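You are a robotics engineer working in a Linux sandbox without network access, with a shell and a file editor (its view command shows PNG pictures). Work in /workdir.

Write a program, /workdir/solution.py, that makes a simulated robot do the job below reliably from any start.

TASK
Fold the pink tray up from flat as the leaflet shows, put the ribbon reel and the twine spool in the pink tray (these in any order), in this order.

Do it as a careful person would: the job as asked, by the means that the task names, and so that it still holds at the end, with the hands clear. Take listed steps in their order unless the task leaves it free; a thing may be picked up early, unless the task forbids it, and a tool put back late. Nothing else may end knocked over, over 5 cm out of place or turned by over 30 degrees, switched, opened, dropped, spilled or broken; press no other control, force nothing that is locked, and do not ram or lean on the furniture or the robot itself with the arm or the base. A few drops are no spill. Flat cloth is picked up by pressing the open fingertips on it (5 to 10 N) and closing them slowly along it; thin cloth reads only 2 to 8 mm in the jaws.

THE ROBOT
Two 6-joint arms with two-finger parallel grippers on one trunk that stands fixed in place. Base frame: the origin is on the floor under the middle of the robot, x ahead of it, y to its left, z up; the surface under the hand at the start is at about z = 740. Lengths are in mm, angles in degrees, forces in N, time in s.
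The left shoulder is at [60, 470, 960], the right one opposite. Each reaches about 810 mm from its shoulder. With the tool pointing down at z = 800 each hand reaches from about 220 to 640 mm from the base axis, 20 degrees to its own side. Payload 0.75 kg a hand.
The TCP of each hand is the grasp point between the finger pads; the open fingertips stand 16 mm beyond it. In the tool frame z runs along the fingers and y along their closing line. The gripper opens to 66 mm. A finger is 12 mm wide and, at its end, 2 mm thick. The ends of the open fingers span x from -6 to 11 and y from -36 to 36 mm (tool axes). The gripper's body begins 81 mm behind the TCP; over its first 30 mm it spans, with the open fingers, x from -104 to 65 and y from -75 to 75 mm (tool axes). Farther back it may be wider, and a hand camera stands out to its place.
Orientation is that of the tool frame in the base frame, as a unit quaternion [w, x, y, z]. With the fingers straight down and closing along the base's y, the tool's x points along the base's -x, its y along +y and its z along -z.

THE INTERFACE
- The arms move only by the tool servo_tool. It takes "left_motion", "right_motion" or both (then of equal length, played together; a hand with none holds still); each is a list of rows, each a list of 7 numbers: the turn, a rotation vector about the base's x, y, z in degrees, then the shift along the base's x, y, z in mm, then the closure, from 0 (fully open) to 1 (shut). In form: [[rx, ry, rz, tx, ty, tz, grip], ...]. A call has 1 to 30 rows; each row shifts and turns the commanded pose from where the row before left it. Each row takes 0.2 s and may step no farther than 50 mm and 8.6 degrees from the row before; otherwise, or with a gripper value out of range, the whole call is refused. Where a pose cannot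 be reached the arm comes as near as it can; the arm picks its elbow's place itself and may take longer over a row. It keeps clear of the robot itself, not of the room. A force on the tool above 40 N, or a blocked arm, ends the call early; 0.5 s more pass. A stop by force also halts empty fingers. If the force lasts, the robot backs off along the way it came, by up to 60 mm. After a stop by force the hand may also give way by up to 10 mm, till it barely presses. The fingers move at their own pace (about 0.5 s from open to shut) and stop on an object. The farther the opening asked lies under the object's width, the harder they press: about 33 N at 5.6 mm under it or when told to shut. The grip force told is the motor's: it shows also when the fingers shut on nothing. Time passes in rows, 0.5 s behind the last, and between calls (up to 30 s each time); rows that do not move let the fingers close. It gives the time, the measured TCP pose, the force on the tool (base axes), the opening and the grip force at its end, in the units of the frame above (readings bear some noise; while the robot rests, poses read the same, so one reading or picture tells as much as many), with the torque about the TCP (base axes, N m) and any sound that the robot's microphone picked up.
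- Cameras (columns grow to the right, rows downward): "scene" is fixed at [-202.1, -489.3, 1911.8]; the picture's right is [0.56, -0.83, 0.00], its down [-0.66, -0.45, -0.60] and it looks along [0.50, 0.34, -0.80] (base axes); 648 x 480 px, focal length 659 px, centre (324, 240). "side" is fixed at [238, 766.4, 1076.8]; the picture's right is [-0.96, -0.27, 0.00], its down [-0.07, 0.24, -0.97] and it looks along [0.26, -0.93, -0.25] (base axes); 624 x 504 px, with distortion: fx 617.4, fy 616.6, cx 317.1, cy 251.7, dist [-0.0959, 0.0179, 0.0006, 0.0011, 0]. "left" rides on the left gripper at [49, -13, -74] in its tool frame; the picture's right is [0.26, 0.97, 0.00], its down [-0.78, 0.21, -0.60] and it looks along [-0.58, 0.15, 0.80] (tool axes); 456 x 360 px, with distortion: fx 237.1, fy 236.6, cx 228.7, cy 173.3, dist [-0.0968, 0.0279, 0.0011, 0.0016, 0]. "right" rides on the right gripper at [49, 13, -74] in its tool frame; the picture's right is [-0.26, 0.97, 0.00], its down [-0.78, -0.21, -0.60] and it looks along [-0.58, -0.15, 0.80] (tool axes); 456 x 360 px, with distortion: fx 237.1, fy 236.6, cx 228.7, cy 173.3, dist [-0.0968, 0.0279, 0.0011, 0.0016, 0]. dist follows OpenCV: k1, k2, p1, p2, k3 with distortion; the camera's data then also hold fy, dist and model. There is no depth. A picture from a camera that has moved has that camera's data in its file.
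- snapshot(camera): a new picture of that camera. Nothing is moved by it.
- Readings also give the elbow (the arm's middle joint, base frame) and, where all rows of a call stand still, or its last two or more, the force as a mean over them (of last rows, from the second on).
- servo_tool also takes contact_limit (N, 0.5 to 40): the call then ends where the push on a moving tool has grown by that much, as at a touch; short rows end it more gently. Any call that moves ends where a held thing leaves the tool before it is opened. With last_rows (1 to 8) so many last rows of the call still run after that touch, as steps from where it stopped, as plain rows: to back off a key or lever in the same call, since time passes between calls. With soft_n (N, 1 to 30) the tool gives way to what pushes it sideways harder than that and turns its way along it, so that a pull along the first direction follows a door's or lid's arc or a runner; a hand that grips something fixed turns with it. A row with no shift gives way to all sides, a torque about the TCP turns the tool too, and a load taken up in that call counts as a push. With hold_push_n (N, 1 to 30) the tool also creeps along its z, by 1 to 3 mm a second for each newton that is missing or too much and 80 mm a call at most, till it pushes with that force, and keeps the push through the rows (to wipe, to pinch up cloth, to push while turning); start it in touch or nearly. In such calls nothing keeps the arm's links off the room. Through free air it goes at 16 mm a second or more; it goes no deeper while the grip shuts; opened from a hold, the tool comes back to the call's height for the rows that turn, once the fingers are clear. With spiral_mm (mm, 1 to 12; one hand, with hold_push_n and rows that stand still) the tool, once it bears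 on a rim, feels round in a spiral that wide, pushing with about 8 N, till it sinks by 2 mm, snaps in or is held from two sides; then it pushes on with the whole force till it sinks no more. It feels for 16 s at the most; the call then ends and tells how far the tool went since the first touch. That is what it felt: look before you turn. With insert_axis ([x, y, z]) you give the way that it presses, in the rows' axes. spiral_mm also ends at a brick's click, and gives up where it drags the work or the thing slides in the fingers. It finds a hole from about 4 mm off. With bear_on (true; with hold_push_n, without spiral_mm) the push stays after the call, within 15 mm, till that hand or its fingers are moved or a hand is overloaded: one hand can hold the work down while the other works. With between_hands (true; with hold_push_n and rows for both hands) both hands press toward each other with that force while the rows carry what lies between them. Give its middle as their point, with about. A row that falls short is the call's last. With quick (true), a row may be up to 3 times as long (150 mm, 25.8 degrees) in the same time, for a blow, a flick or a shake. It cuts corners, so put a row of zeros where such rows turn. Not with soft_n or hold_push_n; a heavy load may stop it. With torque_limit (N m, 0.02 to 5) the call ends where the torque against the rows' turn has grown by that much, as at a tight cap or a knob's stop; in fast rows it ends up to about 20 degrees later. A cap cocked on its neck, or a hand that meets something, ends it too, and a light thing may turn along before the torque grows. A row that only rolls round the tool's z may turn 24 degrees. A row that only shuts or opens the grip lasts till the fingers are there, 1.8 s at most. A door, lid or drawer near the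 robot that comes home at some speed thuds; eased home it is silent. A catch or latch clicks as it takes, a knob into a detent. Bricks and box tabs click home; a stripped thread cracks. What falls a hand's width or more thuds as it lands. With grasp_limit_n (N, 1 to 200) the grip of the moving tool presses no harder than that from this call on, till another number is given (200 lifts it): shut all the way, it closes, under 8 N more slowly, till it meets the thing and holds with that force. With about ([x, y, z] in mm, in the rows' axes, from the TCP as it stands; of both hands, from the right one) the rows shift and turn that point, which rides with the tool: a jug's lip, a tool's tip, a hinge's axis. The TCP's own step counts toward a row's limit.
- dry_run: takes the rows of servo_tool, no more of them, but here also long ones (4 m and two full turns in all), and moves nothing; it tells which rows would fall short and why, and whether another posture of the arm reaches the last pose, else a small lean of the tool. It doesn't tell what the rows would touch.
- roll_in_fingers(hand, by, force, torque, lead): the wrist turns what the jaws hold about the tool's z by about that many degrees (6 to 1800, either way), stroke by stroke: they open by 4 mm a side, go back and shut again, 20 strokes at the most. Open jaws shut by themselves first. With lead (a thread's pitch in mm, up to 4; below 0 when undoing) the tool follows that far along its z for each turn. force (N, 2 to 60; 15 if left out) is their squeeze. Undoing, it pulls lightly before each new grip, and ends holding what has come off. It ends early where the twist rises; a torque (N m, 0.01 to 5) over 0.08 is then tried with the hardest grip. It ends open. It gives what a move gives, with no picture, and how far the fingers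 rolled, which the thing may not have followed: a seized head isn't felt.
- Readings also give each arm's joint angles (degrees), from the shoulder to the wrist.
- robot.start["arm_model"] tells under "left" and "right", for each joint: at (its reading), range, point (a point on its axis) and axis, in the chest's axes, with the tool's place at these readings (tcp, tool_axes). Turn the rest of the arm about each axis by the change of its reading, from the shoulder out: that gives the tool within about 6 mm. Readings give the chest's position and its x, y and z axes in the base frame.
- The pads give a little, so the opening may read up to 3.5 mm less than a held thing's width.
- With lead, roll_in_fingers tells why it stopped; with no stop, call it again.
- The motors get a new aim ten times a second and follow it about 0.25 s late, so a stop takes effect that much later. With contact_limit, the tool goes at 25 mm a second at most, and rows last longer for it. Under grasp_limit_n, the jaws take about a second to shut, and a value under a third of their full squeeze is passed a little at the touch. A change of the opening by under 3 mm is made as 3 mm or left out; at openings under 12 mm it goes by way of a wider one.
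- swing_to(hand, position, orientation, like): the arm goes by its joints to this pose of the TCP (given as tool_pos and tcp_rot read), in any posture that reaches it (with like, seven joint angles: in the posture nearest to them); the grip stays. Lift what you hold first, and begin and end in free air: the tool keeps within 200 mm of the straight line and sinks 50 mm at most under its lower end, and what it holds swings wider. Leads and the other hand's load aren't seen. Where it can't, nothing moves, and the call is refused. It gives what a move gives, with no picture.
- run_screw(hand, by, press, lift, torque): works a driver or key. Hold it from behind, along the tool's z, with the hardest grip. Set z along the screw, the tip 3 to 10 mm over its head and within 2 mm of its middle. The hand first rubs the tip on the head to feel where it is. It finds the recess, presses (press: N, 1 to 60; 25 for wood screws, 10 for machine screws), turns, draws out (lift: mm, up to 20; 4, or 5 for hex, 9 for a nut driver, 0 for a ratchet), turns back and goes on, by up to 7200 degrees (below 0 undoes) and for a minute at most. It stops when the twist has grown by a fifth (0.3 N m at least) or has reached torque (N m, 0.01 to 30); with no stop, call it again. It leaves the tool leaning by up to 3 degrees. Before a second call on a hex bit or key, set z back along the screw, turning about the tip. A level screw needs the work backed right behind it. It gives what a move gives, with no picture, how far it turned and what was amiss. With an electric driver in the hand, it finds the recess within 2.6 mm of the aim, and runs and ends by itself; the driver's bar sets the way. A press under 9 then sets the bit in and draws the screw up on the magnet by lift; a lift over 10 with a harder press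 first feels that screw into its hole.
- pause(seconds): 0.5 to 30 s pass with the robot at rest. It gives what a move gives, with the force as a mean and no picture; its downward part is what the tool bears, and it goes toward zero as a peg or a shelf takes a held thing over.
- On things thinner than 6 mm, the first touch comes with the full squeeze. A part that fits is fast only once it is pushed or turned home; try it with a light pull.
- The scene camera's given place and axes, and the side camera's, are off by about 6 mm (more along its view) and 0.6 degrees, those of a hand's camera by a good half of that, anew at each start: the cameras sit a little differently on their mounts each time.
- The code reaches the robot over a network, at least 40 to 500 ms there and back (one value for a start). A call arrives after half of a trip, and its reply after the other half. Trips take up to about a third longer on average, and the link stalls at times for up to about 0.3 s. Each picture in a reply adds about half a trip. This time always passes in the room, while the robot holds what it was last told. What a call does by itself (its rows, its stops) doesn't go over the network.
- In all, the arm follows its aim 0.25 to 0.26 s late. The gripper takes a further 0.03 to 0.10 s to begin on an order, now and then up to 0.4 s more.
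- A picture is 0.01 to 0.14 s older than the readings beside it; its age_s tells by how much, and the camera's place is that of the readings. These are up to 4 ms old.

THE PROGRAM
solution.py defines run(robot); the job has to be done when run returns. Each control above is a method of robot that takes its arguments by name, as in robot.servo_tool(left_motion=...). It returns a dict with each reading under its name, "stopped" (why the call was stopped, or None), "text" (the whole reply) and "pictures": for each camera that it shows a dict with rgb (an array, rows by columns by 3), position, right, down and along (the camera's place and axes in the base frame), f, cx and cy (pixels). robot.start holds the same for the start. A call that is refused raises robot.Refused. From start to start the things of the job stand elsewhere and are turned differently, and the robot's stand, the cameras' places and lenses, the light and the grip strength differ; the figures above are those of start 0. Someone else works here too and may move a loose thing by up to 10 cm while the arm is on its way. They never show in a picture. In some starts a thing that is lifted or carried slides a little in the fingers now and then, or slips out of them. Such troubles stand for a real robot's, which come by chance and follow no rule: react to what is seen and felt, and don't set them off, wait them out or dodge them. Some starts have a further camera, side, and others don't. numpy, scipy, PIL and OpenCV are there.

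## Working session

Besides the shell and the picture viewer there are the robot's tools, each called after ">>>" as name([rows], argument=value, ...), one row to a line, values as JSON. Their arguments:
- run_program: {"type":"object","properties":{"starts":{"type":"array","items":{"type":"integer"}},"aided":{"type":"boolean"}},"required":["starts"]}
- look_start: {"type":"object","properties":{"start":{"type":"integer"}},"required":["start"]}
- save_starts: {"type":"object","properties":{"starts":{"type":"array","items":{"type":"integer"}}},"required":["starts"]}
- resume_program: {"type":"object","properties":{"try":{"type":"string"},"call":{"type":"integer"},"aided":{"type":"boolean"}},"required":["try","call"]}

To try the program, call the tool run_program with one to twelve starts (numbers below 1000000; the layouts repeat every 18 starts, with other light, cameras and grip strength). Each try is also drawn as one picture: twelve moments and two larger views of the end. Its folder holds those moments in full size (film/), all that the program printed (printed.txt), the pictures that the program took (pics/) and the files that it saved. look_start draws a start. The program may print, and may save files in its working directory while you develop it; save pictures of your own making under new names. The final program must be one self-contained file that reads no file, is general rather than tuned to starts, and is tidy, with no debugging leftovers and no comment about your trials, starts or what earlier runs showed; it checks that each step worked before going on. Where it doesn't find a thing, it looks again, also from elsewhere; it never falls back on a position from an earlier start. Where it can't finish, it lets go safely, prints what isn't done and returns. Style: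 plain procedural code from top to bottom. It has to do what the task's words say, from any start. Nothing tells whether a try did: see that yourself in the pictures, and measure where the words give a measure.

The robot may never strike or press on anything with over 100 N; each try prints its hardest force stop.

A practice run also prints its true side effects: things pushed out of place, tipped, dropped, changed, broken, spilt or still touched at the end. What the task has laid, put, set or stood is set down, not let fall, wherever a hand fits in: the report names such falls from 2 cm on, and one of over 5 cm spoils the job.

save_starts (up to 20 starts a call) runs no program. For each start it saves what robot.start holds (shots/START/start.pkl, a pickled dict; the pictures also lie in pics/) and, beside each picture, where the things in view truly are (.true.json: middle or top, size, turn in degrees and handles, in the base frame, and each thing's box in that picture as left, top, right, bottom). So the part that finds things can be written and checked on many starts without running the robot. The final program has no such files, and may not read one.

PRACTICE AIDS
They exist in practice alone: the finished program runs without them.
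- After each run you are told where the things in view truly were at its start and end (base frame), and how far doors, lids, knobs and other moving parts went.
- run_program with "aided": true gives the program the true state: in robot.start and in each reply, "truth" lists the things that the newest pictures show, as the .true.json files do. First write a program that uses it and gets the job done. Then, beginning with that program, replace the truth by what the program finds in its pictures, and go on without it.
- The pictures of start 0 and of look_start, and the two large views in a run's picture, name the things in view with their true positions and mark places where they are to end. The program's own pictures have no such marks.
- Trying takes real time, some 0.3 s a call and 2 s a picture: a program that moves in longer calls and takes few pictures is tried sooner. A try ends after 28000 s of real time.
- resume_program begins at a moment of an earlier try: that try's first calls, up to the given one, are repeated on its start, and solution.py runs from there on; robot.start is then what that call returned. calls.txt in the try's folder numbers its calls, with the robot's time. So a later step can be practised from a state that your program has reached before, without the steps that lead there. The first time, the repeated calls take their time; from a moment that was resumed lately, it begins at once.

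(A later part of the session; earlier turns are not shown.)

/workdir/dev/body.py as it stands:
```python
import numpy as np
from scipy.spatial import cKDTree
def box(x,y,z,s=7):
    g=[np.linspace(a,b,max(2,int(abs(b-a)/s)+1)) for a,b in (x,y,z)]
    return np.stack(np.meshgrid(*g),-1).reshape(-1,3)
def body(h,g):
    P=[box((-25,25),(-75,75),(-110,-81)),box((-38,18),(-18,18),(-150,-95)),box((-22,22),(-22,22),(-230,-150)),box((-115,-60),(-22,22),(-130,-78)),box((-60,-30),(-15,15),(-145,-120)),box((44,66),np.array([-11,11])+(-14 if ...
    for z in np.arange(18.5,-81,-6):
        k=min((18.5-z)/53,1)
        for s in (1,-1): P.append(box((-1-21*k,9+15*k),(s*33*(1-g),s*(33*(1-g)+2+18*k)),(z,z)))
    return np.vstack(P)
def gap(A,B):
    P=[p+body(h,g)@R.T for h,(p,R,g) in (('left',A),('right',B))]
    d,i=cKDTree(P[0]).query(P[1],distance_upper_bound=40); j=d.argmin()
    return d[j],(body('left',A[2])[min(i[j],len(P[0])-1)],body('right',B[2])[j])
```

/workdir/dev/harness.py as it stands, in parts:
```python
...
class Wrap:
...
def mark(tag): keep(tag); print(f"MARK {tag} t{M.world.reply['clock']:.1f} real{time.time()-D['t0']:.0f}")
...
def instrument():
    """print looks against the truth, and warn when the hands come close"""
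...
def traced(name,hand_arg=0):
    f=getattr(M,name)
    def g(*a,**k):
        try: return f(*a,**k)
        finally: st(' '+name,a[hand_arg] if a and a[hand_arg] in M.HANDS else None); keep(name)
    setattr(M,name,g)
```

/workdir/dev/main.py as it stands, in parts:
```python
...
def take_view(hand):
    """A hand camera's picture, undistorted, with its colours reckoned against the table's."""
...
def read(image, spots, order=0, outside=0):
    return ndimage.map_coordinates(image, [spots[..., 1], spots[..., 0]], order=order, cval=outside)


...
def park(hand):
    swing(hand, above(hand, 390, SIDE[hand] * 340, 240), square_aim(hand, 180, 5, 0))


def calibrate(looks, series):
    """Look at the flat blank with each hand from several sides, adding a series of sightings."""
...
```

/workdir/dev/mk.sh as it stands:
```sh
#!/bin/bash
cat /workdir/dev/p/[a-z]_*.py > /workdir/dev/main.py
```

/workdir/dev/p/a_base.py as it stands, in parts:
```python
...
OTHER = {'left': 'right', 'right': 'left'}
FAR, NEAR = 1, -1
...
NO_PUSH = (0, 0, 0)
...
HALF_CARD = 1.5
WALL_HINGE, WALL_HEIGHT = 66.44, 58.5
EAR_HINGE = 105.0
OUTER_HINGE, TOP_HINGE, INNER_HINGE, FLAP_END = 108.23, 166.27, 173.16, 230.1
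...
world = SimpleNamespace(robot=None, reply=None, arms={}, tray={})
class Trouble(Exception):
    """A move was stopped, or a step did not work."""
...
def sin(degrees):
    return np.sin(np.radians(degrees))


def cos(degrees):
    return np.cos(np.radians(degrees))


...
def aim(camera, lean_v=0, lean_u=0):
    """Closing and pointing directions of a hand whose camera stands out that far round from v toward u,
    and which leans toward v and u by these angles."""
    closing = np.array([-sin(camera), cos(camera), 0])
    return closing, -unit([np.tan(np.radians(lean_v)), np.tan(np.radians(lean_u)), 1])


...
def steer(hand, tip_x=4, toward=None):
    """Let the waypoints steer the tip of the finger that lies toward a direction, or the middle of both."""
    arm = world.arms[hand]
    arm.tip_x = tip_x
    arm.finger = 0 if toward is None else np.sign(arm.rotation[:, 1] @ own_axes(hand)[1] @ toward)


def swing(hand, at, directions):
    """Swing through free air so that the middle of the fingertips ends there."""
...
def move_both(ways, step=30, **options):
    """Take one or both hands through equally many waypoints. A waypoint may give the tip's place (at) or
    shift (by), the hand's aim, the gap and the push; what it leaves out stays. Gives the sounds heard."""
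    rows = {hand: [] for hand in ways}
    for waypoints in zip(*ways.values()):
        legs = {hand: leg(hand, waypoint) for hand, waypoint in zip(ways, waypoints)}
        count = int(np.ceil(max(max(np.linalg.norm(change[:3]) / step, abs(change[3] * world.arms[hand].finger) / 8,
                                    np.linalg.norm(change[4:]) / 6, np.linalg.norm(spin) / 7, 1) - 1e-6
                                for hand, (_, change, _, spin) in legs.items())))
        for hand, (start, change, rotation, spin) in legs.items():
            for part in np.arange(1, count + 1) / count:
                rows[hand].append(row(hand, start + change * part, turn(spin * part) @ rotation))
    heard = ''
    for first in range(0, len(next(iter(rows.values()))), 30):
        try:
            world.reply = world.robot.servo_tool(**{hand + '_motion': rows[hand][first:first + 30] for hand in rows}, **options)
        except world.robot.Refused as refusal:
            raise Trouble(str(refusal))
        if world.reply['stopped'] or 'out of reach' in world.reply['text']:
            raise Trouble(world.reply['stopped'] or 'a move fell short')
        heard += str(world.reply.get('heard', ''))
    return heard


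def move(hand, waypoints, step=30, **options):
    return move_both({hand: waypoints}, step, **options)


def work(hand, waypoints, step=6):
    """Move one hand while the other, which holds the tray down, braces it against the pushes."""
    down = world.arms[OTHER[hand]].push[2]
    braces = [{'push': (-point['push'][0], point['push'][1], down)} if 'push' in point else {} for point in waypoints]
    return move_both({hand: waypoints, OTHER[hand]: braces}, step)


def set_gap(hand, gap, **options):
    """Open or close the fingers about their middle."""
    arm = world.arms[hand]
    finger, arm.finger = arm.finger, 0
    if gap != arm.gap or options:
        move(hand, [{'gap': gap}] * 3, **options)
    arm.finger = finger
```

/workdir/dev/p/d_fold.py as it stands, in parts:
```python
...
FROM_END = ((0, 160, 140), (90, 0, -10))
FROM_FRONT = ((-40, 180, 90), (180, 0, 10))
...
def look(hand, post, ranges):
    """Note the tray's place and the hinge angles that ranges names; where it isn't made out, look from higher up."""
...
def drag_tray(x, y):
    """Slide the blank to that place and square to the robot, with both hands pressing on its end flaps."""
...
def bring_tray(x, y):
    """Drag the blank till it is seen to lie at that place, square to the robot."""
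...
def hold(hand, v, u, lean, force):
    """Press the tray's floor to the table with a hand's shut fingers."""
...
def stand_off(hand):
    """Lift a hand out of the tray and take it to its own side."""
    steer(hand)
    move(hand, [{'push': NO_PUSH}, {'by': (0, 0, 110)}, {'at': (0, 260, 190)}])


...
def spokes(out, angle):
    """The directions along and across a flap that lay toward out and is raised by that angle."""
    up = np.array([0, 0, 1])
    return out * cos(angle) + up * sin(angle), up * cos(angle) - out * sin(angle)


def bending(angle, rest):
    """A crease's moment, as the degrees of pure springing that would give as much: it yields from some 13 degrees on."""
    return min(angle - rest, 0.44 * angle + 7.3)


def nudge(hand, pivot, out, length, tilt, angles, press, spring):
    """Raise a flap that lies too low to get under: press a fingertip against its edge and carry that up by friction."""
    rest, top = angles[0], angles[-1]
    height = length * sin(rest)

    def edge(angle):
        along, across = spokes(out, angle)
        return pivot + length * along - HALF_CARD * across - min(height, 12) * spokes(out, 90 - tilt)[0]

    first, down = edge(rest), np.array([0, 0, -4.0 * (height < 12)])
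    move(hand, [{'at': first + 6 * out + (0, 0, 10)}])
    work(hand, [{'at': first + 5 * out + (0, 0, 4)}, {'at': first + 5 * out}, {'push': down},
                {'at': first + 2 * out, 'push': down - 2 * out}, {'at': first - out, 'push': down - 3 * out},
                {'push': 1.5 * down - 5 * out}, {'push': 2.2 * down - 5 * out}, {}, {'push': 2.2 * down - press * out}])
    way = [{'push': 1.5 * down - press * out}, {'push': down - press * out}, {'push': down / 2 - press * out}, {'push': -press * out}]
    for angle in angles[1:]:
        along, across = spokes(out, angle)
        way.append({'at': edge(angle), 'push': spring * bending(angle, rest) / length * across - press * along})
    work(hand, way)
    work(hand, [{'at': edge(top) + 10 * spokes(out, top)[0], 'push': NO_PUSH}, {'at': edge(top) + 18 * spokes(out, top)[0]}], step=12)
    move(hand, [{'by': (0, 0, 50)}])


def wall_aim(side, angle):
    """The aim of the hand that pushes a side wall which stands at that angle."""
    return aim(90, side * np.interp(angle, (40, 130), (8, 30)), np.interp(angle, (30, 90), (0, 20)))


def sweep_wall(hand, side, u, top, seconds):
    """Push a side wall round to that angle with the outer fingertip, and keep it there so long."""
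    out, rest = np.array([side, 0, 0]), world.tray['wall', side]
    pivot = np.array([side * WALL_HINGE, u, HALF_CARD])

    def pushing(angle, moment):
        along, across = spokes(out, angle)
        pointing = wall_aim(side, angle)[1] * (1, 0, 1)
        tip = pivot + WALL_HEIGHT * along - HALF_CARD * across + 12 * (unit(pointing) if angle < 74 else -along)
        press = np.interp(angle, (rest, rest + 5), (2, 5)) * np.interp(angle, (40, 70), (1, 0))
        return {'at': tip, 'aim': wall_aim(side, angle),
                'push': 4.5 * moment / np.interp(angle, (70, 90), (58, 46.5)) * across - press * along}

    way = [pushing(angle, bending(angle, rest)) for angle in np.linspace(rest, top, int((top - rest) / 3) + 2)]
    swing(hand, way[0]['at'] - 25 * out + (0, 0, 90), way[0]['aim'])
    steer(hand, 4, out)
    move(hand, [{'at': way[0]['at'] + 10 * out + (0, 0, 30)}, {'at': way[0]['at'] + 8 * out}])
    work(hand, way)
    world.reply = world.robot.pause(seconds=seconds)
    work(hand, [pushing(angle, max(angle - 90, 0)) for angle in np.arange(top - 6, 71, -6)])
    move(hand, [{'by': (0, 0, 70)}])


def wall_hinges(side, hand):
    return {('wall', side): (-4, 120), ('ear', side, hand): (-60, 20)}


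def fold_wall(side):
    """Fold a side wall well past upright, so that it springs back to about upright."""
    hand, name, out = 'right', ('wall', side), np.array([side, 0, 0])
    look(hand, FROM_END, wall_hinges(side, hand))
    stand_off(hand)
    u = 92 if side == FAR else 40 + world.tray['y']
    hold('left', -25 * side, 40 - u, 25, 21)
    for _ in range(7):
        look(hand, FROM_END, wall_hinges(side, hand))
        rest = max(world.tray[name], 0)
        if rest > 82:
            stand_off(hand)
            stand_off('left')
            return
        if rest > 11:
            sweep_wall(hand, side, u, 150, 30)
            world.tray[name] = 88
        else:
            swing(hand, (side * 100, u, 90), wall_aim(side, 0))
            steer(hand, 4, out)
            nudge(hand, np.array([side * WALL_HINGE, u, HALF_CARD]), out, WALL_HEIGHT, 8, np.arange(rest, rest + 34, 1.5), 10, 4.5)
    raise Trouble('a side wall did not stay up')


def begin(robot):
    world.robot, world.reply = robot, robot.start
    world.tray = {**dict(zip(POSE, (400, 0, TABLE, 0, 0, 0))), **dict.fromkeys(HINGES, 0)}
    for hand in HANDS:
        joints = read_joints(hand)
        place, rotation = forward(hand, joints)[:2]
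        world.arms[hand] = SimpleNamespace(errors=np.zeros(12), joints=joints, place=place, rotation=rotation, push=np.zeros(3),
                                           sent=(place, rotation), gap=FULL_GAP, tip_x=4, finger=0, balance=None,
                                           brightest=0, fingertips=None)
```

>>> resume_program(try="045_start1", call=161, aided=true)

```text
start 1: the program ran to its end; ended at 455 s after 109 calls; force stops 0; side effects: ct box is still touched; picture: runs/048_start1/film.png
truly, at the start (base frame, mm): pink tray middle [480.0, -112.0, 741.0], turned -97.0 degrees; ribbon reel middle [473.0, 233.0, 750.0], turned -115.0 degrees; pink tray inside top [484.0, -112.0, 743.0], turned -97.0 degrees; twine spool middle [505.0, -408.0, 755.0], turned 74.0 degrees; pink tray left front ear middle [403.0, 33.0, 741.0], turned to 0.0 degrees (shut 90.0, open 0.0); pink tray left wall top middle [501.0, 57.0, 741.0], turned to 0.0 degrees (shut 90.0, open 0.0); pink tray left inner wall middle [505.0, 88.0, 741.0], turned to 0.0 degrees (shut 90.0, open 0.0); pink tray left outer wall middle [497.0, 25.0, 741.0], turned to 0.0 degrees (shut 90.0, open 0.0); pink tray front wall middle [385.0, -100.0, 741.0], turned to 0.0 degrees (shut 90.0, open 0.0); pink tray right front ear middle [370.0, -234.0, 741.0], turned to 0.0 degrees (shut 90.0, open 0.0); pink tray right inner wall middle [456.0, -312.0, 741.0], turned to 0.0 degrees (shut 90.0, open 0.0); pink tray right wall top middle [459.0, -280.0, 741.0], turned to 0.0 degrees (shut 90.0, open 0.0); pink tray right outer wall middle [463.0, -248.0, 741.0], turned to 0.0 degrees (shut 90.0, open 0.0); pink tray right back ear middle [557.0, -257.0, 741.0],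 turned to 0.0 degrees (shut 90.0, open 0.0); pink tray left back ear middle [591.0, 10.0, 741.0], turned to 0.0 degrees (shut 90.0, open 0.0); pink tray back wall middle [575.0, -124.0, 741.0], turned to 0.0 degrees (shut 90.0, open 0.0)
truly, at the end (base frame, mm): pink tray middle [389.0, -19.0, 741.0], turned -91.0 degrees; ribbon reel middle [473.0, 233.0, 750.0], turned -115.0 degrees; pink tray inside top [393.0, -19.0, 743.0], turned -91.0 degrees; twine spool middle [505.0, -408.0, 755.0], turned 74.0 degrees; pink tray back wall middle [455.0, -20.0, 771.0], turned to 91.6 degrees (shut 90.0, open 0.0); pink tray front wall middle [294.0, -18.0, 742.0], turned to 0.0 degrees (shut 90.0, open 0.0); pink tray left outer wall middle [391.0, 118.0, 742.0], turned to 0.1 degrees (shut 90.0, open 0.0); pink tray left back ear middle [471.0, 111.0, 770.0], turned to -30.2 degrees (shut 90.0, open 0.0); pink tray right front ear middle [294.0, -153.0, 742.0], turned to 0.1 degrees (shut 90.0, open 0.0); pink tray left wall top middle [391.0, 151.0, 742.0], turned to -0.2 degrees (shut 90.0, open 0.0); pink tray left front ear middle [297.0, 117.0, 742.0], turned to 0.0 degrees (shut 90.0, open 0.0); pink tray right outer wall middle [388.0, -157.0, 742.0], turned to 0.0 degrees (shut 90.0, open 0.0); pink tray right back ear middle [469.0, -151.0, 770.0], turned to -30.2 degrees (shut 90.0, open 0.0); pink tray left inner wall middle [392.0, 183.0, 742.0], turned to 0.2 degrees (shut 90.0, open 0.0); pink tray right wall top middle [388.0, -189.0, 742.0], turned to 0.2 degrees (shut 90.0, open 0.0); pink tray right inner wall middle [387.0, -221.0, 742.0], turned to -0.0 degrees (shut 90.0, open 0.0)
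truly, parts that move: pink tray left front ear turns from 90 (shut) to 0 (open) degrees: 0 at the start, 0 to 0 on the way, 0 at the end; pink tray left wall top turns from 90 (shut) to 0 (open) degrees: 0 at the start, -0.2 to 0 on the way, -0.2 at the end; pink tray left inner wall turns from 90 (shut) to 0 (open) degrees: 0 at the start, 0 to 0.2 on the way, 0.2 at the end; pink tray left outer wall turns from 90 (shut) to 0 (open) degrees: 0 at the start, 0 to 0.1 on the way, 0.1 at the end; pink tray front wall turns from 90 (shut) to 0 (open) degrees: 0 at the start, 0 to 11.6 on the way, 0 at the end; pink tray right front ear turns from 90 (shut) to 0 (open) degrees: 0 at the start, 0 to 0.1 on the way, 0.1 at the end; pink tray right inner wall turns from 90 (shut) to 0 (open) degrees: 0 at the start, 0 to 0 on the way, -0 at the end; pink tray right wall top turns from 90 (shut) to 0 (open) degrees: 0 at the start, 0 to 0.2 on the way, 0.2 at the end
resumed pre 288.7 288.8
8 0 10 0 rest0.0: in v124.2 z0.6 e-0.0 F13,0 | up v123.4 z9.5 e9.4 F10,-7 | 9.9/9.6 9.5/8.8 9.5/8.9 9.9/9.2 9.9/9.3 9.5/9.5 less: 8.5:9.5/9.6 7.0:10.0/9.7 5.5:12.1/-0.0 end v131.7 z38.5 e-0.0 F1,-4 |
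15 0 10 0 rest-0.0: in v122.7 z1.2 e0.4 F13,0 | up v122.5 z9.1 e8.5 F10,-7 | 9.9/9.6 9.9/9.5 10.3/9.5 10.3/9.6 9.9/9.6 9.9/9.7 less: 8.5:9.9/9.7 7.0:9.9/9.7 5.5:10.8/-0.0 end v133.3 z38.2 e-0.0 F-0,-5 |
15 0 6 0 rest-0.0: in v123.1 z1.1 e0.0 F7,-1 | up v122.9 z9.4 e9.1 F4,-9 | 10.5/-0.0 11.7/-0.0 12.1/-0.0 13.4/-0.0 13.4/-0.0 13.4/-0.0 less: end v133.1 z38.6 e-0.0 F-0,-4 |
8 0 10 1 rest-0.0: in v123.1 z0.2 e1.0 F13,-1 | up v122.3 z9.1 e9.8 F11,-7 | 9.9/10.8 9.9/10.9 9.9/11.0 10.8/11.0 10.8/11.1 10.8/11.2 less: 8.5:10.8/11.2 7.0:10.8/11.3 5.5:10.8/11.2 4.0:10.3/11.3 2.5:10.3/10.9 1.0:10.3/-0.0 end v131.1 z38.0 e-0.0 F-1,-5 |
15 0 7 1 rest-0.0: in v123.1 z0.3 e1.3 F9,-1 | up v121.9 z10.2 e10.9 F7,-8 | 11.0/11.8 11.0/11.6 10.6/11.5 10.6/11.5 11.0/11.5 11.0/11.5 less: 5.5:11.0/11.5 4.0:11.0/11.5 2.5:10.9/0.0 end v132.7 z37.4 e0.0 F0,-5 |
```

```bash
cd /workdir/dev; python3 - <<'E'
s=open('p/a_base.py').read()
s=s.replace("np.linalg.norm(change[4:]) / 6","np.linalg.norm(change[4:]) / 3")
open('p/a_base.py','w').write(s)
s=open('p/d_fold.py').read()
i=s.index("def nudge("); j=s.index("def wall_aim")
s=s[:i]+'''def nudge(hand, pivot, out, length, tilt, rest, top, spring):
    """Press a fingertip against a low flap's edge, carry that up by friction, and let it spring back."""
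    height, press = length * sin(rest), 7.5

    def edge(angle):
        along, across = spokes(out, angle)
        return pivot + length * along - HALF_CARD * across - min(height, 12) * spokes(out, 90 - tilt)[0]

    first, down = edge(rest), np.array([0, 0, -4.0 * (height < 12)])
    move(hand, [{'at': first + 6 * out + (0, 0, 8)}])
    way = [{'at': first + 4 * out + (0, 0, 3)}, {'at': first + 4 * out}, {'push': down},
           {'at': first + 2 * out, 'push': down - 2 * out}, {'at': first - out, 'push': down - 4 * out},
           {'push': down - press * out}, {'push': 1.7 * down - press * out}, {}, {'push': -press * out}]
    for angle in np.linspace(rest, top, min(int((top - rest) / 1.5), 26) + 1)[1:]:
        along, across = spokes(out, angle)
        way.append({'at': edge(angle), 'push': spring * bending(angle, rest) / length * across - press * along})
    work(hand, way)
    work(hand, [{'push': NO_PUSH}, {'by': 2 * along}, {'by': (3 + top / 4) * along}])


def prise(hand, pivot, out, length, tilt, rest, top, spring):
    """Raise a flap that lies too low to get under. A flat one is first lifted by a hair, which lets the
    fingertip reach below its edge."""
    steer(hand, 4, out)
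    if rest < 4:
        rest = 0
        nudge(hand, pivot, out, length, tilt, rest, 6.5, spring)
    nudge(hand, pivot, out, length, tilt, rest, top, spring)
    move(hand, [{'by': (0, 0, 50)}])


'''+s[j:]
s=s.replace("return aim(90, side * np.interp(angle, (40, 130), (8, 30))","return aim(90, side * np.interp(angle, (40, 130), (11, 30))")
s=s.replace("""            steer(hand, 4, out)
            nudge(hand, np.array([side * WALL_HINGE, u, HALF_CARD]), out, WALL_HEIGHT, 8, np.arange(rest, rest + 34, 1.5), 10, 4.5)
""","""            prise(hand, np.array([side * WALL_HINGE, u, HALF_CARD]), out, WALL_HEIGHT, 11, rest, rest + 44, 4.5)
""")
s=s.replace("hold('left', -25 * side, 40 - u, 25, 21)","hold('left', -25 * side, 40 - u, 25, 19)")
i=s.index("def begin(")
begin=s[i:]
s=s[:i]+'''def fold_ear(hand, side):
    """Take an ear between the fingers, fold it well past square, and keep it there a while."""
    name, out = ('ear', side, hand), np.array([side, 0, 0])
    along, across = spokes(out, world.tray['wall', side])
    pivot = np.array([side * WALL_HINGE, EAR_HINGE, HALF_CARD]) + 35 * along

    def forking(angle):
        ear = np.array([0, cos(angle), 0]) + sin(angle) * across
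        camera = min(180 - side * (90 - angle), 295)
        return {'at': pivot + 46 * ear, 'aim': aim(camera, *(8 * np.interp(angle, (90, 150), (0, 1)) * -ear[:2]))}

    rest = world.tray[name]
    set_gap(hand, 46)
    swing(hand, forking(rest)['at'] + (0, 0, 90), forking(rest)['aim'])
    move(hand, [forking(rest)])
    move(hand, [{**forking(max(rest, 0)), 'gap': 20}])
    set_gap(hand, 8)
    move(hand, [forking(angle) for angle in np.linspace(max(rest, 0), 156, 27)[1:]])
    world.reply = world.robot.pause(seconds=12)
    move(hand, [forking(angle) for angle in np.linspace(156, 86, 11)[1:]])
    set_gap(hand, 25)
    move(hand, [{'by': (0, 0, 80)}])
    world.tray[name] = 82


def fold_ears(hand):
    """Fold in both ears of a hand's end, while the other hand holds the tray."""
    ranges = {**wall_hinges(FAR, hand), **wall_hinges(NEAR, hand)}
    look(hand, FROM_END, ranges)
    stand_off(hand)
    hold(OTHER[hand], 0, 62, 12, 14)
    for side in (FAR, NEAR):
        look(hand, FROM_END, wall_hinges(side, hand))
        fold_ear(hand, side)
    look(hand, FROM_END, {('wall', FAR): (60, 110), ('wall', NEAR): (60, 110)})
    stand_off(hand)
    stand_off(OTHER[hand])


# ---------------------------------------------------------------- the ends

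def on_flap(outer, bend, reach):
    """The point on the outside of an end flap's inner wall, so far from its top strip, with the outer wall
    at that angle and the inner wall bent so much further."""
    out = np.array([0, 1, 0])
    along, across = spokes(out, outer + bend)
    return (np.array([0, OUTER_HINGE, HALF_CARD]) + (TOP_HINGE - OUTER_HINGE) * spokes(out, outer)[0]
            + (INNER_HINGE - TOP_HINGE) * spokes(out, outer + bend / 2)[0] + reach * along - HALF_CARD * across)


def end_aim(tilt):
    return aim(180, np.interp(tilt, (-20, 13), (-12, 0)), tilt)


def roll_end(hand):
    """Stand the outer wall up with the inner fingertip under the flap, wrap the inner wall over it and down,
    and end with both between the fingers."""
    tray, aside = world.tray, np.array([-12, 0, 0])
    outer, bend = tray['outer', hand], tray['top', hand] + tray['inner', hand]
    way = []
    for part in np.linspace(0, 1, 25):
        raised, bent = outer + (92 - outer) * part, bend + (58 - bend) * part
        tilt = np.interp(raised, (30, 92), (40, 20))
        tip = on_flap(raised, bent, 33) if raised + bent > 110 - tilt else on_flap(raised, bent, 57) - 24 * spokes(np.array([0, 1, 0]), 110 - tilt)[0]
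        way.append({'at': np.maximum(tip + aside, (-99, 0, 3)), 'aim': end_aim(tilt), 'gap': np.interp(raised, (45, 85), (0, 59))})
    way += [{'at': on_flap(92, bent, 33) + aside, 'aim': end_aim(np.interp(bent, (58, 135), (20, 3)))} for bent in (66, 74, 82, 90)]
    for bent in (100, 110, 120, 128, 135, 142, 150, 158, 165, 170, 175, 180):
        tip = on_flap(90, bent, np.interp(bent, (90, 120), (33, 42))) + (0, 0, np.interp(bent, (120, 160), (0, 3)))
        tilt = np.interp(bent, (90, 150), (13, -20))
        gap = (110.5 - tip[1]) * cos(tilt) + np.radians(max(-tilt, 0)) * (61 - tip[2]) - 1
        way.append({'at': tip + aside, 'aim': end_aim(tilt), 'gap': np.clip(gap, 0, 59)})
    set_gap(hand, 0)
    swing(hand, way[0]['at'] + (0, 25, 90), way[0]['aim'])
    steer(hand, 4, (0, -1, 0))
    move(hand, [{'at': way[0]['at'] + (0, 25, 20)}, {'at': way[0]['at'] + (0, 20, 0)}])
    work(hand, way[:25], 8)
    work(hand, way[25:32])
    for first in (32, 35, 37, 39):
        work(hand, way[first:first + (3 if first == 32 else 2)])
    set_gap(hand, 0)


def latch_end(hand):
    """Slide the lightly pinching fingers down the double wall till the tabs click into the floor."""
    heard = ''
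    for grip in (6, 6, 6, 12, 20):
        set_gap(hand, 0, grasp_limit_n=grip)
        heard += move(hand, [{'by': (0, 0, -4)}], 2)
        if 'click' in heard:
            break
    set_gap(hand, 36, grasp_limit_n=200)
    move(hand, [{'by': (0, -25, 70)}])
    return heard


def press_end(hand):
    """Press the end's top strip down level."""
    set_gap(hand, 0)
    swing(hand, (0, 103, 110), aim(90, 0, 5))
    move(hand, [{'at': (0, 103, 72)}])
    heard = move(hand, [{'at': (0, 103, 61)}, {'push': (0, 0, -22)}], 5)
    return heard + move(hand, [{'push': NO_PUSH}, {'by': (0, 0, 50)}])


def fold_end(hand):
    """Roll an end flap over the ears and lock its tabs in the floor."""
    inner = ('inner', hand)
    look(hand, FROM_END, {})
    stand_off(hand)
    hold(OTHER[hand], 25, 50, 15, 14)
    for _ in range(4):
        look(hand, FROM_FRONT, {inner: (0, 80)})
        rest = max(world.tray[inner], 0)
        if rest > 15:
            break
        swing(hand, (-12, 205, 100), aim(180, 0, 20))
        prise(hand, np.array([-12, 170, HALF_CARD]), np.array([0, 1, 0]), 60.1, 20, rest, 72, 1.5)
    else:
        raise Trouble('an end flap did not come up')
    roll_end(hand)
    print('latch', latch_end(hand))
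    print('press', press_end(hand))
    world.tray.update({('outer', hand): 90, ('top', hand): 90, inner: 90})
    look(hand, FROM_END, {('outer', hand): (0, 100)})
    stand_off(hand)
    stand_off(OTHER[hand])
'''
open('p/d_fold.py','w').write(s)
open('p/f_run.py','w').write('\n\n# ---------------------------------------------------------------- the job\n\n'+begin)
E
./mk.sh
cat > /workdir/solution.py <<'E'
import sys; sys.path.insert(0,'/workdir/dev')
from harness import *
def run(robot):
    M.begin(Wrap(robot)); w=M.world; series=[]; instrument()
    for n in ('fold_ear','roll_end','latch_end','press_end'): traced(n)
    try:
        for h in M.HANDS: M.park(h); M.take_view(h)
        M.calibrate(M.FIRST_LOOKS,series)
        M.drag_tray(335,-20); M.bring_tray(335,-20); M.park('right')
        M.calibrate(M.CLOSE_LOOKS,series); mark('cal2')
        M.fold_wall(M.FAR); mark('far')
        M.bring_tray(385,-20)
        M.fold_wall(M.NEAR); mark('near')
        M.bring_tray(350,-10); mark('drag3')
        M.fold_ears('right'); M.fold_ears('left'); mark('ears')
        M.fold_end('left'); mark('end1'); M.fold_end('right'); mark('end2')
    except M.Trouble as e: print('TROUBLE',e); import traceback; print([f.name for f in traceback.extract_tb(e.__traceback__)])
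    print('\n'*1+'.'*1)
E
```

```text
(no output)
```

>>> run_program(starts=[9,1,4], aided=true)

```text
start 9: the program ran to its end; ended at 641 s after 271 calls; force stops 0; side effects: ct box is still touched; picture: runs/049_start9/film.png
truly, at the start (base frame, mm): pink tray middle [352.0, 71.0, 741.0], turned -97.0 degrees; ribbon reel middle [463.0, 372.0, 750.0], turned -128.0 degrees; pink tray inside top [356.0, 70.0, 743.0], turned -97.0 degrees; twine spool middle [458.0, -329.0, 755.0], turned 75.0 degrees; pink tray right inner wall middle [326.0, -129.0, 741.0], turned to 0.0 degrees (shut 90.0, open 0.0); pink tray right wall top middle [330.0, -97.0, 741.0], turned to 0.0 degrees (shut 90.0, open 0.0); pink tray right outer wall middle [334.0, -65.0, 741.0], turned to 0.0 degrees (shut 90.0, open 0.0); pink tray right back ear middle [428.0, -75.0, 741.0], turned to 0.0 degrees (shut 90.0, open 0.0); pink tray right front ear middle [241.0, -50.0, 741.0], turned to 0.0 degrees (shut 90.0, open 0.0); pink tray left outer wall middle [370.0, 207.0, 741.0], turned to 0.0 degrees (shut 90.0, open 0.0); pink tray left front ear middle [276.0, 217.0, 741.0], turned to 0.0 degrees (shut 90.0, open 0.0); pink tray front wall middle [257.0, 83.0, 741.0], turned to 0.0 degrees (shut 90.0, open 0.0); pink tray back wall middle [447.0, 59.0, 741.0], turned to 0.0 degrees (shut 90.0, open 0.0); pink tray left wall top middle [374.0, 239.0, 741.0], turned to 0.0 degrees (shut 90.0, open 0.0); pink tray left inner wall middle [378.0, 271.0, 741.0], turned to 0.0 degrees (shut 90.0, open 0.0); pink tray left back ear middle [463.0, 192.0, 741.0], turned to 0.0 degrees (shut 90.0, open 0.0)
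truly, at the end (base frame, mm): pink tray middle [344.0, -7.0, 741.0], turned -89.0 degrees; ribbon reel middle [463.0, 372.0, 750.0], turned -128.0 degrees; pink tray inside top [348.0, -7.0, 743.0], turned -89.0 degrees; twine spool middle [458.0, -329.0, 755.0], turned 75.0 degrees; pink tray right back ear middle [387.0, -112.0, 773.0], turned to 88.6 degrees (shut 90.0, open 0.0); pink tray back wall middle [415.0, -6.0, 770.0], turned to 81.4 degrees (shut 90.0, open 0.0); pink tray right front ear middle [306.0, -114.0, 772.0], turned to 88.6 degrees (shut 90.0, open 0.0); pink tray right outer wall middle [347.0, -145.0, 742.0], turned to 0.0 degrees (shut 90.0, open 0.0); pink tray front wall middle [274.0, -9.0, 771.0], turned to 84.2 degrees (shut 90.0, open 0.0); pink tray right wall top middle [347.0, -177.0, 742.0], turned to 0.1 degrees (shut 90.0, open 0.0); pink tray left inner wall middle [340.0, 191.0, 764.0], turned to 0.4 degrees (shut 90.0, open 0.0); pink tray left wall top middle [340.0, 161.0, 755.0], turned to 5.2 degrees (shut 90.0, open 0.0); pink tray left front ear middle [302.0, 98.0, 772.0], turned to 88.1 degrees (shut 90.0, open 0.0); pink tray left back ear middle [383.0, 99.0, 773.0], turned to 89.5 degrees (shut 90.0, open 0.0); pink tray left outer wall middle [341.0, 130.0, 748.0], turned to 11.9 degrees (shut 90.0, open 0.0); pink tray right inner wall middle [348.0, -209.0, 742.0], turned to 0.0 degrees (shut 90.0, open 0.0)
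truly, parts that move: pink tray right inner wall turns from 90 (shut) to 0 (open) degrees: 0 at the start, 0 to 0.1 on the way, 0 at the end; pink tray right wall top turns from 90 (shut) to 0 (open) degrees: 0 at the start, -0.1 to 0.1 on the way, 0.1 at the end; pink tray right outer wall turns from 90 (shut) to 0 (open) degrees: 0 at the start, 0 to 0.1 on the way, 0 at the end; pink tray right back ear turns from 90 (shut) to 0 (open) degrees: 0 at the start, -52.9 to 150 on the way, 88.6 at the end; pink tray right front ear turns from 90 (shut) to 0 (open) degrees: 0 at the start, -54.9 to 148.6 on the way, 88.6 at the end; pink tray left outer wall turns from 90 (shut) to 0 (open) degrees: 0 at the start, 0 to 34.4 on the way, 11.9 at the end; pink tray left front ear turns from 90 (shut) to 0 (open) degrees: 0 at the start, -54.9 to 149.9 on the way, 88.1 at the end; pink tray front wall turns from 90 (shut) to 0 (open) degrees: 0 at the start, 0 to 153.7 on the way, 84.2 at the end
1 m0.90 z0.2  x=389/382 y=-15/-15 yaw=-1/0 wn=14/15 enR=-0/0 | efR=-28 wf=91 efL=-28
 look v39 t323 m0.83 z0.2  x=389/382 y=-14/-15 yaw=-0/0 wn=92/92 enR=-30/-30 | efR=-28 enL=-30 wf=91 efL=-28
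MARK near t331.6 real376
 look v40 t333 m0.83 z0.6  x=388/382 y=-16/-15 yaw=-0/0 | efR=-28 enR=-30 enL=-30 wn=92 wf=91 efL=-28
 look v41 t350 m0.83 z0.9  x=351/346 y=-9/-10 yaw=-0/1 | efR=-28 enR=-30 enL=-30 wn=92 wf=91 efL=-28
MARK drag3 t350.3 real396
 look v42 t352 m0.84 z0.4  x=353/346 y=-9/-10 yaw=-0/1 wf=91/91 efR=-28/-28 wn=91/92 enR=-30/-30 | enL=-30 efL=-28
 look v43 t365 m0.83 z0.1  x=352/346 y=-10/-10 yaw=-0/1 wf=91/91 efR=-28/-28 | enR=-30 enL=-30 wn=92 efL=-28
 fold_ear t400 x=346 y=-10 yaw=1 efR=89 enR=-30 enL=-30 wn=92 wf=83 efL=-28 |r [20 106 115] e[-0 -2 -0] F[0 -0 -4] g25
 look v44 t404 m0.82 z-0.1  x=353/346 y=-9/-10 yaw=-0/1 wn=91/92 enR=-30/-30 | efR=89 enL=-30 wf=83 efL=-28
  JOINT right [ 57.2  22.5 115.    0.   42.5 172.5]
 fold_ear t440 x=346 y=-10 yaw=1 efR=89 enR=89 enL=-30 wn=85 wf=83 efL=-28 |r [-20 106 116] e[-1 -2 1] F[0 -1 -3] g25
 look v45 t443 m0.79 z0.4  x=352/346 y=-9/-10 yaw=-0/1 wf=83/83 wn=85/85 | efR=89 enR=89 enL=-30 efL=-28
 look v46 t455 m0.95 z-0.9  x=353/346 y=-10/-10 yaw=0/1 wf=83/83 efL=-28/-28 wn=85/85 enL=-30/-30 | efR=89 enR=89
 look v47 t469 m0.92 z0.1  x=352/346 y=-9/-9 yaw=0/1 wf=83/83 efL=-28/-28 | efR=89 enR=89 enL=-30 wn=85
 fold_ear t503 x=346 y=-9 yaw=1 efR=89 enR=89 enL=-30 wn=85 wf=81 efL=90 |l [26 108 122] e[1 -1 0] F[0 -1 -4] g25
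 look v48 t506 m0.86 z-0.3  x=353/346 y=-9/-9 yaw=0/1 wn=85/85 enL=-30/-30 | efR=89 enR=89 wf=81 efL=90
  JOINT left [ 59.1  24.6 111.8  -0.   43.6 174.1]
 fold_ear t542 x=346 y=-9 yaw=1 efR=89 enR=89 enL=88 wn=84 wf=81 efL=90 |l [-22 109 120] e[1 1 0] F[0 -1 -5] g25
 look v49 t546 m0.78 z0.1  x=353/346 y=-9/-9 yaw=0/1 wf=82/81 wn=85/84 | efR=89 enR=89 enL=88 efL=90
MARK ears t553.2 real652
 look v50 t554 m0.88 z-0.5  x=352/346 y=-9/-9 yaw=-0/1 | efR=89 enR=89 enL=88 wn=84 wf=81 efL=90
 look v51 t565 m0.94 z0.7  x=352/346 y=-9/-9 yaw=-0/1 iL=-1/0 | efR=89 enR=89 enL=88 wn=84 wf=81 efL=90
 look v52 t590 m0.89 z1.5  x=352/345 y=-10/-9 yaw=0/1 iL=4/-0 | efR=89 enR=89 oL=7 enL=88 wn=84 wf=81 tL=5 efL=90
 look v53 t607 m0.97 z1.6  x=351/345 y=-10/-9 yaw=1/1 iL=5/0 | efR=89 enR=89 oL=9 enL=88 wn=84 wf=81 tL=5 efL=90
 look v54 t624 m0.86 z0.5  x=351/344 y=-9/-8 yaw=1/1 iL=5/0 | efR=89 enR=89 oL=11 enL=88 wn=84 wf=81 tL=5 efL=90
TROUBLE an end flap did not come up
['run', 'fold_end']

.

start 1: the program ran to its end; ended at 632 s after 290 calls; force stops 0; side effects: ct box is still touched; picture: runs/049_start1/film.png
truly, at the start (base frame, mm): pink tray middle [480.0, -112.0, 741.0], turned -97.0 degrees; ribbon reel middle [473.0, 233.0, 750.0], turned -115.0 degrees; pink tray inside top [484.0, -112.0, 743.0], turned -97.0 degrees; twine spool middle [505.0, -408.0, 755.0], turned 74.0 degrees; pink tray left front ear middle [403.0, 33.0, 741.0], turned to 0.0 degrees (shut 90.0, open 0.0); pink tray left wall top middle [501.0, 57.0, 741.0], turned to 0.0 degrees (shut 90.0, open 0.0); pink tray left inner wall middle [505.0, 88.0, 741.0], turned to 0.0 degrees (shut 90.0, open 0.0); pink tray left outer wall middle [497.0, 25.0, 741.0],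 turned to 0.0 degrees (shut 90.0, open 0.0); pink tray front wall middle [385.0, -100.0, 741.0], turned to 0.0 degrees (shut 90.0, open 0.0); pink tray right front ear middle [370.0, -234.0, 741.0], turned to 0.0 degrees (shut 90.0, open 0.0); pink tray right inner wall middle [456.0, -312.0, 741.0], turned to 0.0 degrees (shut 90.0, open 0.0); pink tray right wall top middle [459.0, -280.0, 741.0], turned to 0.0 degrees (shut 90.0, open 0.0); pink tray right outer wall middle [463.0, -248.0, 741.0], turned to 0.0 degrees (shut 90.0, open 0.0); pink tray right back ear middle [557.0, -257.0, 741.0], turned to 0.0 degrees (shut 90.0, open 0.0); pink tray left back ear middle [591.0, 10.0, 741.0], turned to 0.0 degrees (shut 90.0, open 0.0); pink tray back wall middle [575.0, -124.0, 741.0], turned to 0.0 degrees (shut 90.0, open 0.0)
truly, at the end (base frame, mm): pink tray middle [346.0, -13.0, 741.0], turned -89.0 degrees; ribbon reel middle [473.0, 233.0, 750.0], turned -115.0 degrees; pink tray inside top [350.0, -13.0, 743.0], turned -89.0 degrees; twine spool middle [505.0, -408.0, 755.0], turned 74.0 degrees; pink tray right back ear middle [389.0, -117.0, 773.0], turned to 90.0 degrees (shut 90.0, open 0.0); pink tray back wall middle [417.0, -12.0, 770.0], turned to 81.3 degrees (shut 90.0, open 0.0); pink tray right front ear middle [308.0, -119.0, 772.0], turned to 88.3 degrees (shut 90.0, open 0.0); pink tray right outer wall middle [348.0, -150.0, 742.0], turned to 0.0 degrees (shut 90.0, open 0.0); pink tray front wall middle [277.0, -14.0, 771.0], turned to 83.8 degrees (shut 90.0, open 0.0); pink tray right wall top middle [349.0, -183.0, 742.0], turned to 0.1 degrees (shut 90.0, open 0.0); pink tray left inner wall middle [344.0, 186.0, 764.0], turned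 to 0.4 degrees (shut 90.0, open 0.0); pink tray left wall top middle [344.0, 155.0, 756.0], turned to 0.2 degrees (shut 90.0, open 0.0); pink tray left front ear middle [305.0, 93.0, 772.0], turned to 86.9 degrees (shut 90.0, open 0.0); pink tray left back ear middle [386.0, 92.0, 773.0], turned to 90.5 degrees (shut 90.0, open 0.0); pink tray left outer wall middle [344.0, 124.0, 749.0], turned to 13.9 degrees (shut 90.0, open 0.0); pink tray right inner wall middle [349.0, -215.0, 742.0], turned to -0.0 degrees (shut 90.0, open 0.0)
truly, parts that move: pink tray left front ear turns from 90 (shut) to 0 (open) degrees: 0 at the start, -50.8 to 148.2 on the way, 86.9 at the end; pink tray left wall top turns from 90 (shut) to 0 (open) degrees: 0 at the start, -0.3 to 13.1 on the way, 0.2 at the end; pink tray left inner wall turns from 90 (shut) to 0 (open) degrees: 0 at the start, 0 to 12.1 on the way, 0.4 at the end; pink tray left outer wall turns from 90 (shut) to 0 (open) degrees: 0 at the start, 0 to 37 on the way, 13.9 at the end; pink tray front wall turns from 90 (shut) to 0 (open) degrees: 0 at the start, 0 to 152.5 on the way, 83.8 at the end; pink tray right front ear turns from 90 (shut) to 0 (open) degrees: 0 at the start, -50.8 to 148.3 on the way, 88.3 at the end; pink tray right inner wall turns from 90 (shut) to 0 (open) degrees: 0 at the start, 0 to 0 on the way, -0 at the end; pink tray right wall top turns from 90 (shut) to 0 (open) degrees: 0 at the start, 0 to 0.2 on the way, 0.1 at the end
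aw=-1/-1 wn=-0/0 enR=1/0 | efR=-30 efL=-30 wf=92
 look v39 t267 m0.87 z-0.7  x=386/386 y=-19/-20 yaw=-0/-1 wn=16/15 enR=-0/0 | efR=-30 efL=-30 wf=92
 look v40 t317 m0.88 z-0.3  x=387/386 y=-18/-20 yaw=-1/-1 wn=91/91 enR=-28/-27 | enL=-27 efR=-30 efL=-30 wf=92
MARK near t324.8 real366
 look v41 t326 m0.85 z-1.1  x=387/387 y=-18/-21 yaw=-0/-1 | enL=-27 wn=91 enR=-27 efR=-30 efL=-30 wf=92
 look v42 t342 m0.82 z-0.5  x=352/351 y=-10/-13 yaw=0/0 | enL=-27 wn=91 enR=-27 efR=-30 efL=-30 wf=92
MARK drag3 t342.1 real385
 look v43 t344 m0.83 z-0.2  x=350/351 y=-10/-13 yaw=0/0 wf=91/92 efR=-31/-30 wn=91/91 enR=-28/-27 | enL=-27 efL=-30
 look v44 t356 m0.80 z0.1  x=351/351 y=-10/-13 yaw=-0/0 wf=92/92 efR=-30/-30 | enL=-27 wn=91 enR=-27 efL=-30
 fold_ear t388 x=351 y=-13 enL=-27 wn=91 enR=-27 efR=90 efL=-30 wf=85 |r [19 107 114] e[-0 -1 -1] F[-1 1 -5] g25
 look v45 t391 m0.76 z0.4  x=351/351 y=-11/-13 yaw=0/0 wn=91/91 enR=-28/-27 | enL=-27 efR=90 efL=-30 wf=85
 fold_ear t426 x=351 y=-13 enL=-27 wn=84 enR=88 efR=90 efL=-30 wf=85 |r [-20 108 116] e[-0 -0 -0] F[-1 -1 -4] g25
 look v46 t429 m0.69 z1.3  x=350/351 y=-11/-13 yaw=0/0 wf=85/85 wn=85/84 | enL=-27 enR=88 efR=90 efL=-30
 look v47 t440 m0.90 z-1.1  x=350/351 y=-12/-13 yaw=0/0 wf=84/85 efL=-31/-30 wn=84/84 enL=-28/-27 | enR=88 efR=90
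 look v48 t452 m0.93 z-1.1  x=351/351 y=-13/-13 yaw=0/0 wf=84/85 efL=-31/-30 | enL=-27 wn=84 enR=88 efR=90
 fold_ear t484 x=350 y=-13 enL=-27 wn=84 enR=88 efR=90 efL=90 wf=81 |l [24 108 120] e[0 0 -1] F[0 -1 -4] g26
 look v49 t487 m0.88 z-0.3  x=351/350 y=-12/-13 yaw=0/0 wn=84/84 enL=-28/-27 | enR=88 efR=90 efL=90 wf=81
  JOINT left [ 59.3  24.8 111.5  -0.   43.7 174.3]
 fold_ear t521 x=350 y=-13 enL=87 wn=84 enR=88 efR=90 efL=90 wf=81 |l [-22 109 122] e[2 0 1] F[1 -0 -4] g26
 look v50 t525 m0.88 z0.5  x=351/350 y=-12/-13 yaw=0/0 wf=81/81 wn=84/84 | enL=87 enR=88 efR=90 efL=90
MARK ears t531.6 real624
 look v51 t533 m0.85 z-0.9  x=350/350 y=-12/-13 yaw=0/0 | enL=87 wn=84 enR=88 efR=90 efL=90 wf=81
 look v52 t543 m0.95 z0.7  x=349/350 y=-13/-13 yaw=-0/0 iL=-1/0 | enL=87 wn=84 enR=88 efR=90 efL=90 wf=81
 look v53 t565 m0.89 z0.1  x=349/349 y=-12/-14 yaw=0/0 iL=-0/0 | enL=87 oL=9 wn=84 enR=88 efR=90 efL=90 wf=81
 look v54 t588 m0.84 z-0.0  x=347/348 y=-12/-14 yaw=1/1 iL=-1/0 | enL=87 oL=12 wn=84 enR=88 efR=90 efL=90 wf=81
 look v55 t610 m0.94 z0.0  x=346/347 y=-12/-14 yaw=1/1 iL=-0/0 | enL=87 oL=13 wn=84 enR=88 efR=90 efL=90 wf=81
TROUBLE an end flap did not come up
['run', 'fold_end']

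.

start 4: the program ran to its end; ended at 705 s after 290 calls; force stops 0; side effects: ct box is still touched; picture: runs/049_start4/film.png
truly, at the start (base frame, mm): pink tray middle [318.0, -91.0, 741.0], turned -68.0 degrees; ribbon reel middle [405.0, 260.0, 750.0], turned -64.0 degrees; pink tray inside top [322.0, -90.0, 743.0], turned -68.0 degrees; twine spool middle [386.0, -366.0, 755.0], turned 95.0 degrees; pink tray left back ear middle [355.0, 69.0, 741.0], turned to 0.0 degrees (shut 90.0, open 0.0); pink tray left outer wall middle [267.0, 36.0, 741.0], turned to 0.0 degrees (shut 90.0, open 0.0); pink tray left wall top middle [255.0, 66.0, 741.0], turned to 0.0 degrees (shut 90.0, open 0.0); pink tray back wall middle [407.0, -56.0, 741.0], turned to 0.0 degrees (shut 90.0, open 0.0); pink tray left inner wall middle [243.0, 96.0, 741.0], turned to 0.0 degrees (shut 90.0, open 0.0); pink tray left front ear middle [180.0, -2.0, 741.0], turned to 0.0 degrees (shut 90.0, open 0.0); pink tray right wall top middle [381.0, -249.0, 741.0], turned to 0.0 degrees (shut 90.0, open 0.0); pink tray right inner wall middle [393.0, -279.0, 741.0], turned to 0.0 degrees (shut 90.0, open 0.0); pink tray right outer wall middle [369.0, -219.0, 741.0], turned to 0.0 degrees (shut 90.0, open 0.0); pink tray front wall middle [229.0, -127.0, 741.0], turned to 0.0 degrees (shut 90.0, open 0.0); pink tray right front ear middle [281.0, -252.0, 741.0], turned to 0.0 degrees (shut 90.0, open 0.0); pink tray right back ear middle [456.0, -181.0, 741.0], turned to 0.0 degrees (shut 90.0, open 0.0)
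truly, at the end (base frame, mm): pink tray middle [344.0, -16.0, 741.0], turned -89.0 degrees; ribbon reel middle [405.0, 260.0, 750.0], turned -64.0 degrees; pink tray inside top [348.0, -16.0, 743.0], turned -89.0 degrees; twine spool middle [386.0, -366.0, 755.0], turned 95.0 degrees; pink tray right back ear middle [386.0, -121.0, 773.0], turned to 88.3 degrees (shut 90.0, open 0.0); pink tray back wall middle [414.0, -15.0, 770.0], turned to 82.6 degrees (shut 90.0, open 0.0); pink tray right front ear middle [306.0, -123.0, 772.0], turned to 87.1 degrees (shut 90.0, open 0.0); pink tray right outer wall middle [346.0, -154.0, 742.0], turned to 0.0 degrees (shut 90.0, open 0.0); pink tray front wall middle [274.0, -17.0, 770.0], turned to 83.6 degrees (shut 90.0, open 0.0); pink tray right wall top middle [347.0, -186.0, 742.0], turned to 0.1 degrees (shut 90.0, open 0.0); pink tray left inner wall middle [341.0, 183.0, 765.0], turned to 0.5 degrees (shut 90.0, open 0.0); pink tray left wall top middle [342.0, 152.0, 757.0], turned to 0.2 degrees (shut 90.0, open 0.0); pink tray left front ear middle [303.0, 88.0, 772.0], turned to 89.6 degrees (shut 90.0, open 0.0); pink tray left back ear middle [383.0, 90.0, 773.0], turned to 88.7 degrees (shut 90.0, open 0.0); pink tray left outer wall middle [342.0, 120.0, 749.0], turned to 14.3 degrees (shut 90.0, open 0.0); pink tray right inner wall middle [347.0, -218.0, 742.0], turned to -0.0 degrees (shut 90.0, open 0.0)
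truly, parts that move: pink tray left back ear turns from 90 (shut) to 0 (open) degrees: 0 at the start, -48.6 to 152.4 on the way, 88.7 at the end; pink tray left outer wall turns from 90 (shut) to 0 (open) degrees: 0 at the start, 0 to 37.8 on the way, 14.3 at the end; pink tray left wall top turns from 90 (shut) to 0 (open) degrees: 0 at the start, -0.3 to 11.4 on the way, 0.2 at the end; pink tray back wall turns from 90 (shut) to 0 (open) degrees: 0 at the start, 0 to 151.9 on the way, 82.6 at the end; pink tray left inner wall turns from 90 (shut) to 0 (open) degrees: 0 at the start, -0.4 to 10.4 on the way, 0.5 at the end; pink tray left front ear turns from 90 (shut) to 0 (open) degrees: 0 at the start, -53.3 to 153.5 on the way, 89.6 at the end; pink tray right wall top turns from 90 (shut) to 0 (open) degrees: 0 at the start, 0 to 0.2 on the way, 0.1 at the end; pink tray right inner wall turns from 90 (shut) to 0 (open) degrees: 0 at the start, 0 to 0 on the way, -0 at the end
6/382 y=-21/-25 yaw=0/0 wn=-0/0 enR=1/0 | efL=-26 wf=90 efR=-26
 look v39 t307 m0.96 z-0.4  x=388/382 y=-20/-25 yaw=0/0 wn=14/14 enR=0/0 | efL=-26 wf=90 efR=-26
 look v40 t359 m0.88 z-0.6  x=387/382 y=-20/-25 yaw=0/0 wn=92/92 enR=-29/-29 | efL=-26 wf=90 enL=-29 efR=-26
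MARK near t367.8 real409
 look v41 t369 m0.85 z0.0  x=387/383 y=-22/-27 yaw=0/0 | efL=-26 wf=90 enL=-29 wn=92 enR=-29 efR=-26
 look v42 t387 m0.85 z0.5  x=351/348 y=-8/-14 yaw=0/0 | efL=-26 wf=90 enL=-29 wn=91 enR=-29 efR=-26
MARK drag3 t387.3 real429
 look v43 t389 m0.85 z0.3  x=353/348 y=-9/-14 yaw=0/0 wf=90/90 efR=-26/-26 wn=91/91 enR=-29/-29 | efL=-26 enL=-29
 look v44 t403 m0.84 z0.3  x=352/348 y=-10/-14 yaw=0/0 wf=90/90 efR=-26/-26 | efL=-26 enL=-29 wn=91 enR=-29
 fold_ear t438 x=348 y=-14 efL=-26 wf=83 enL=-29 wn=91 enR=-29 efR=88 |r [22 108 118] e[2 0 2] F[1 0 -4] g25
 look v45 t441 m0.80 z-0.3  x=355/348 y=-10/-14 yaw=-0/0 wn=91/91 enR=-29/-29 | efL=-26 wf=83 enL=-29 efR=88
 fold_ear t478 x=348 y=-15 efL=-26 wf=83 enL=-29 wn=84 enR=87 efR=88 |r [-20 106 114] e[-0 -2 -1] F[-0 2 -4] g25
 look v46 t482 m0.78 z0.2  x=353/348 y=-9/-15 yaw=0/0 wf=83/83 wn=84/84 | efL=-26 enL=-29 enR=87 efR=88
 look v47 t494 m0.94 z-0.9  x=353/348 y=-11/-15 yaw=0/0 wf=83/83 efL=-26/-26 wn=83/84 enL=-29/-29 | enR=87 efR=88
 look v48 t508 m0.96 z-1.1  x=353/348 y=-10/-15 yaw=0/0 wf=83/83 efL=-26/-26 | enL=-29 wn=84 enR=87 efR=88
 fold_ear t542 x=348 y=-15 efL=89 wf=83 enL=-29 wn=84 enR=87 efR=88 |l [26 107 121] e[1 -1 -1] F[-1 -0 -4] g25
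 look v49 t546 m0.91 z-0.6  x=353/348 y=-11/-15 yaw=0/0 wn=83/84 enL=-29/-29 | efL=89 wf=83 enR=87 efR=88
  JOINT left [ 59.3  24.9 111.4  -0.   43.6 174.8]
 fold_ear t582 x=348 y=-15 efL=89 wf=83 enL=90 wn=84 enR=87 efR=88 |l [-27 110 119] e[-2 1 -3] F[0 0 -4] g25
 look v50 t586 m0.87 z0.1  x=353/348 y=-11/-15 yaw=0/0 wf=83/83 wn=84/84 | efL=89 enL=90 enR=87 efR=88
MARK ears t594.1 real693
 look v51 t595 m0.88 z-0.1  x=353/348 y=-10/-15 yaw=0/0 | efL=89 wf=83 enL=90 wn=84 enR=87 efR=88
 look v52 t607 m0.87 z0.4  x=353/349 y=-11/-15 yaw=0/0 iL=-1/0 | efL=89 wf=83 enL=90 wn=84 enR=87 efR=88
 look v53 t631 m0.89 z1.5  x=351/347 y=-14/-17 yaw=1/0 iL=-1/-0 | efL=89 oL=9 wf=83 enL=90 wn=84 enR=87 efR=88
 look v54 t656 m0.86 z0.7  x=351/346 y=-13/-17 yaw=1/1 iL=-0/0 | efL=89 oL=12 wf=83 enL=90 wn=84 enR=87 efR=88
 look v55 t681 m0.85 z1.2  x=349/345 y=-13/-17 yaw=1/1 iL=-0/0 | efL=89 oL=14 wf=83 enL=90 wn=84 enR=87 efR=88
TROUBLE an end flap did not come up
['run', 'fold_end']

.
```

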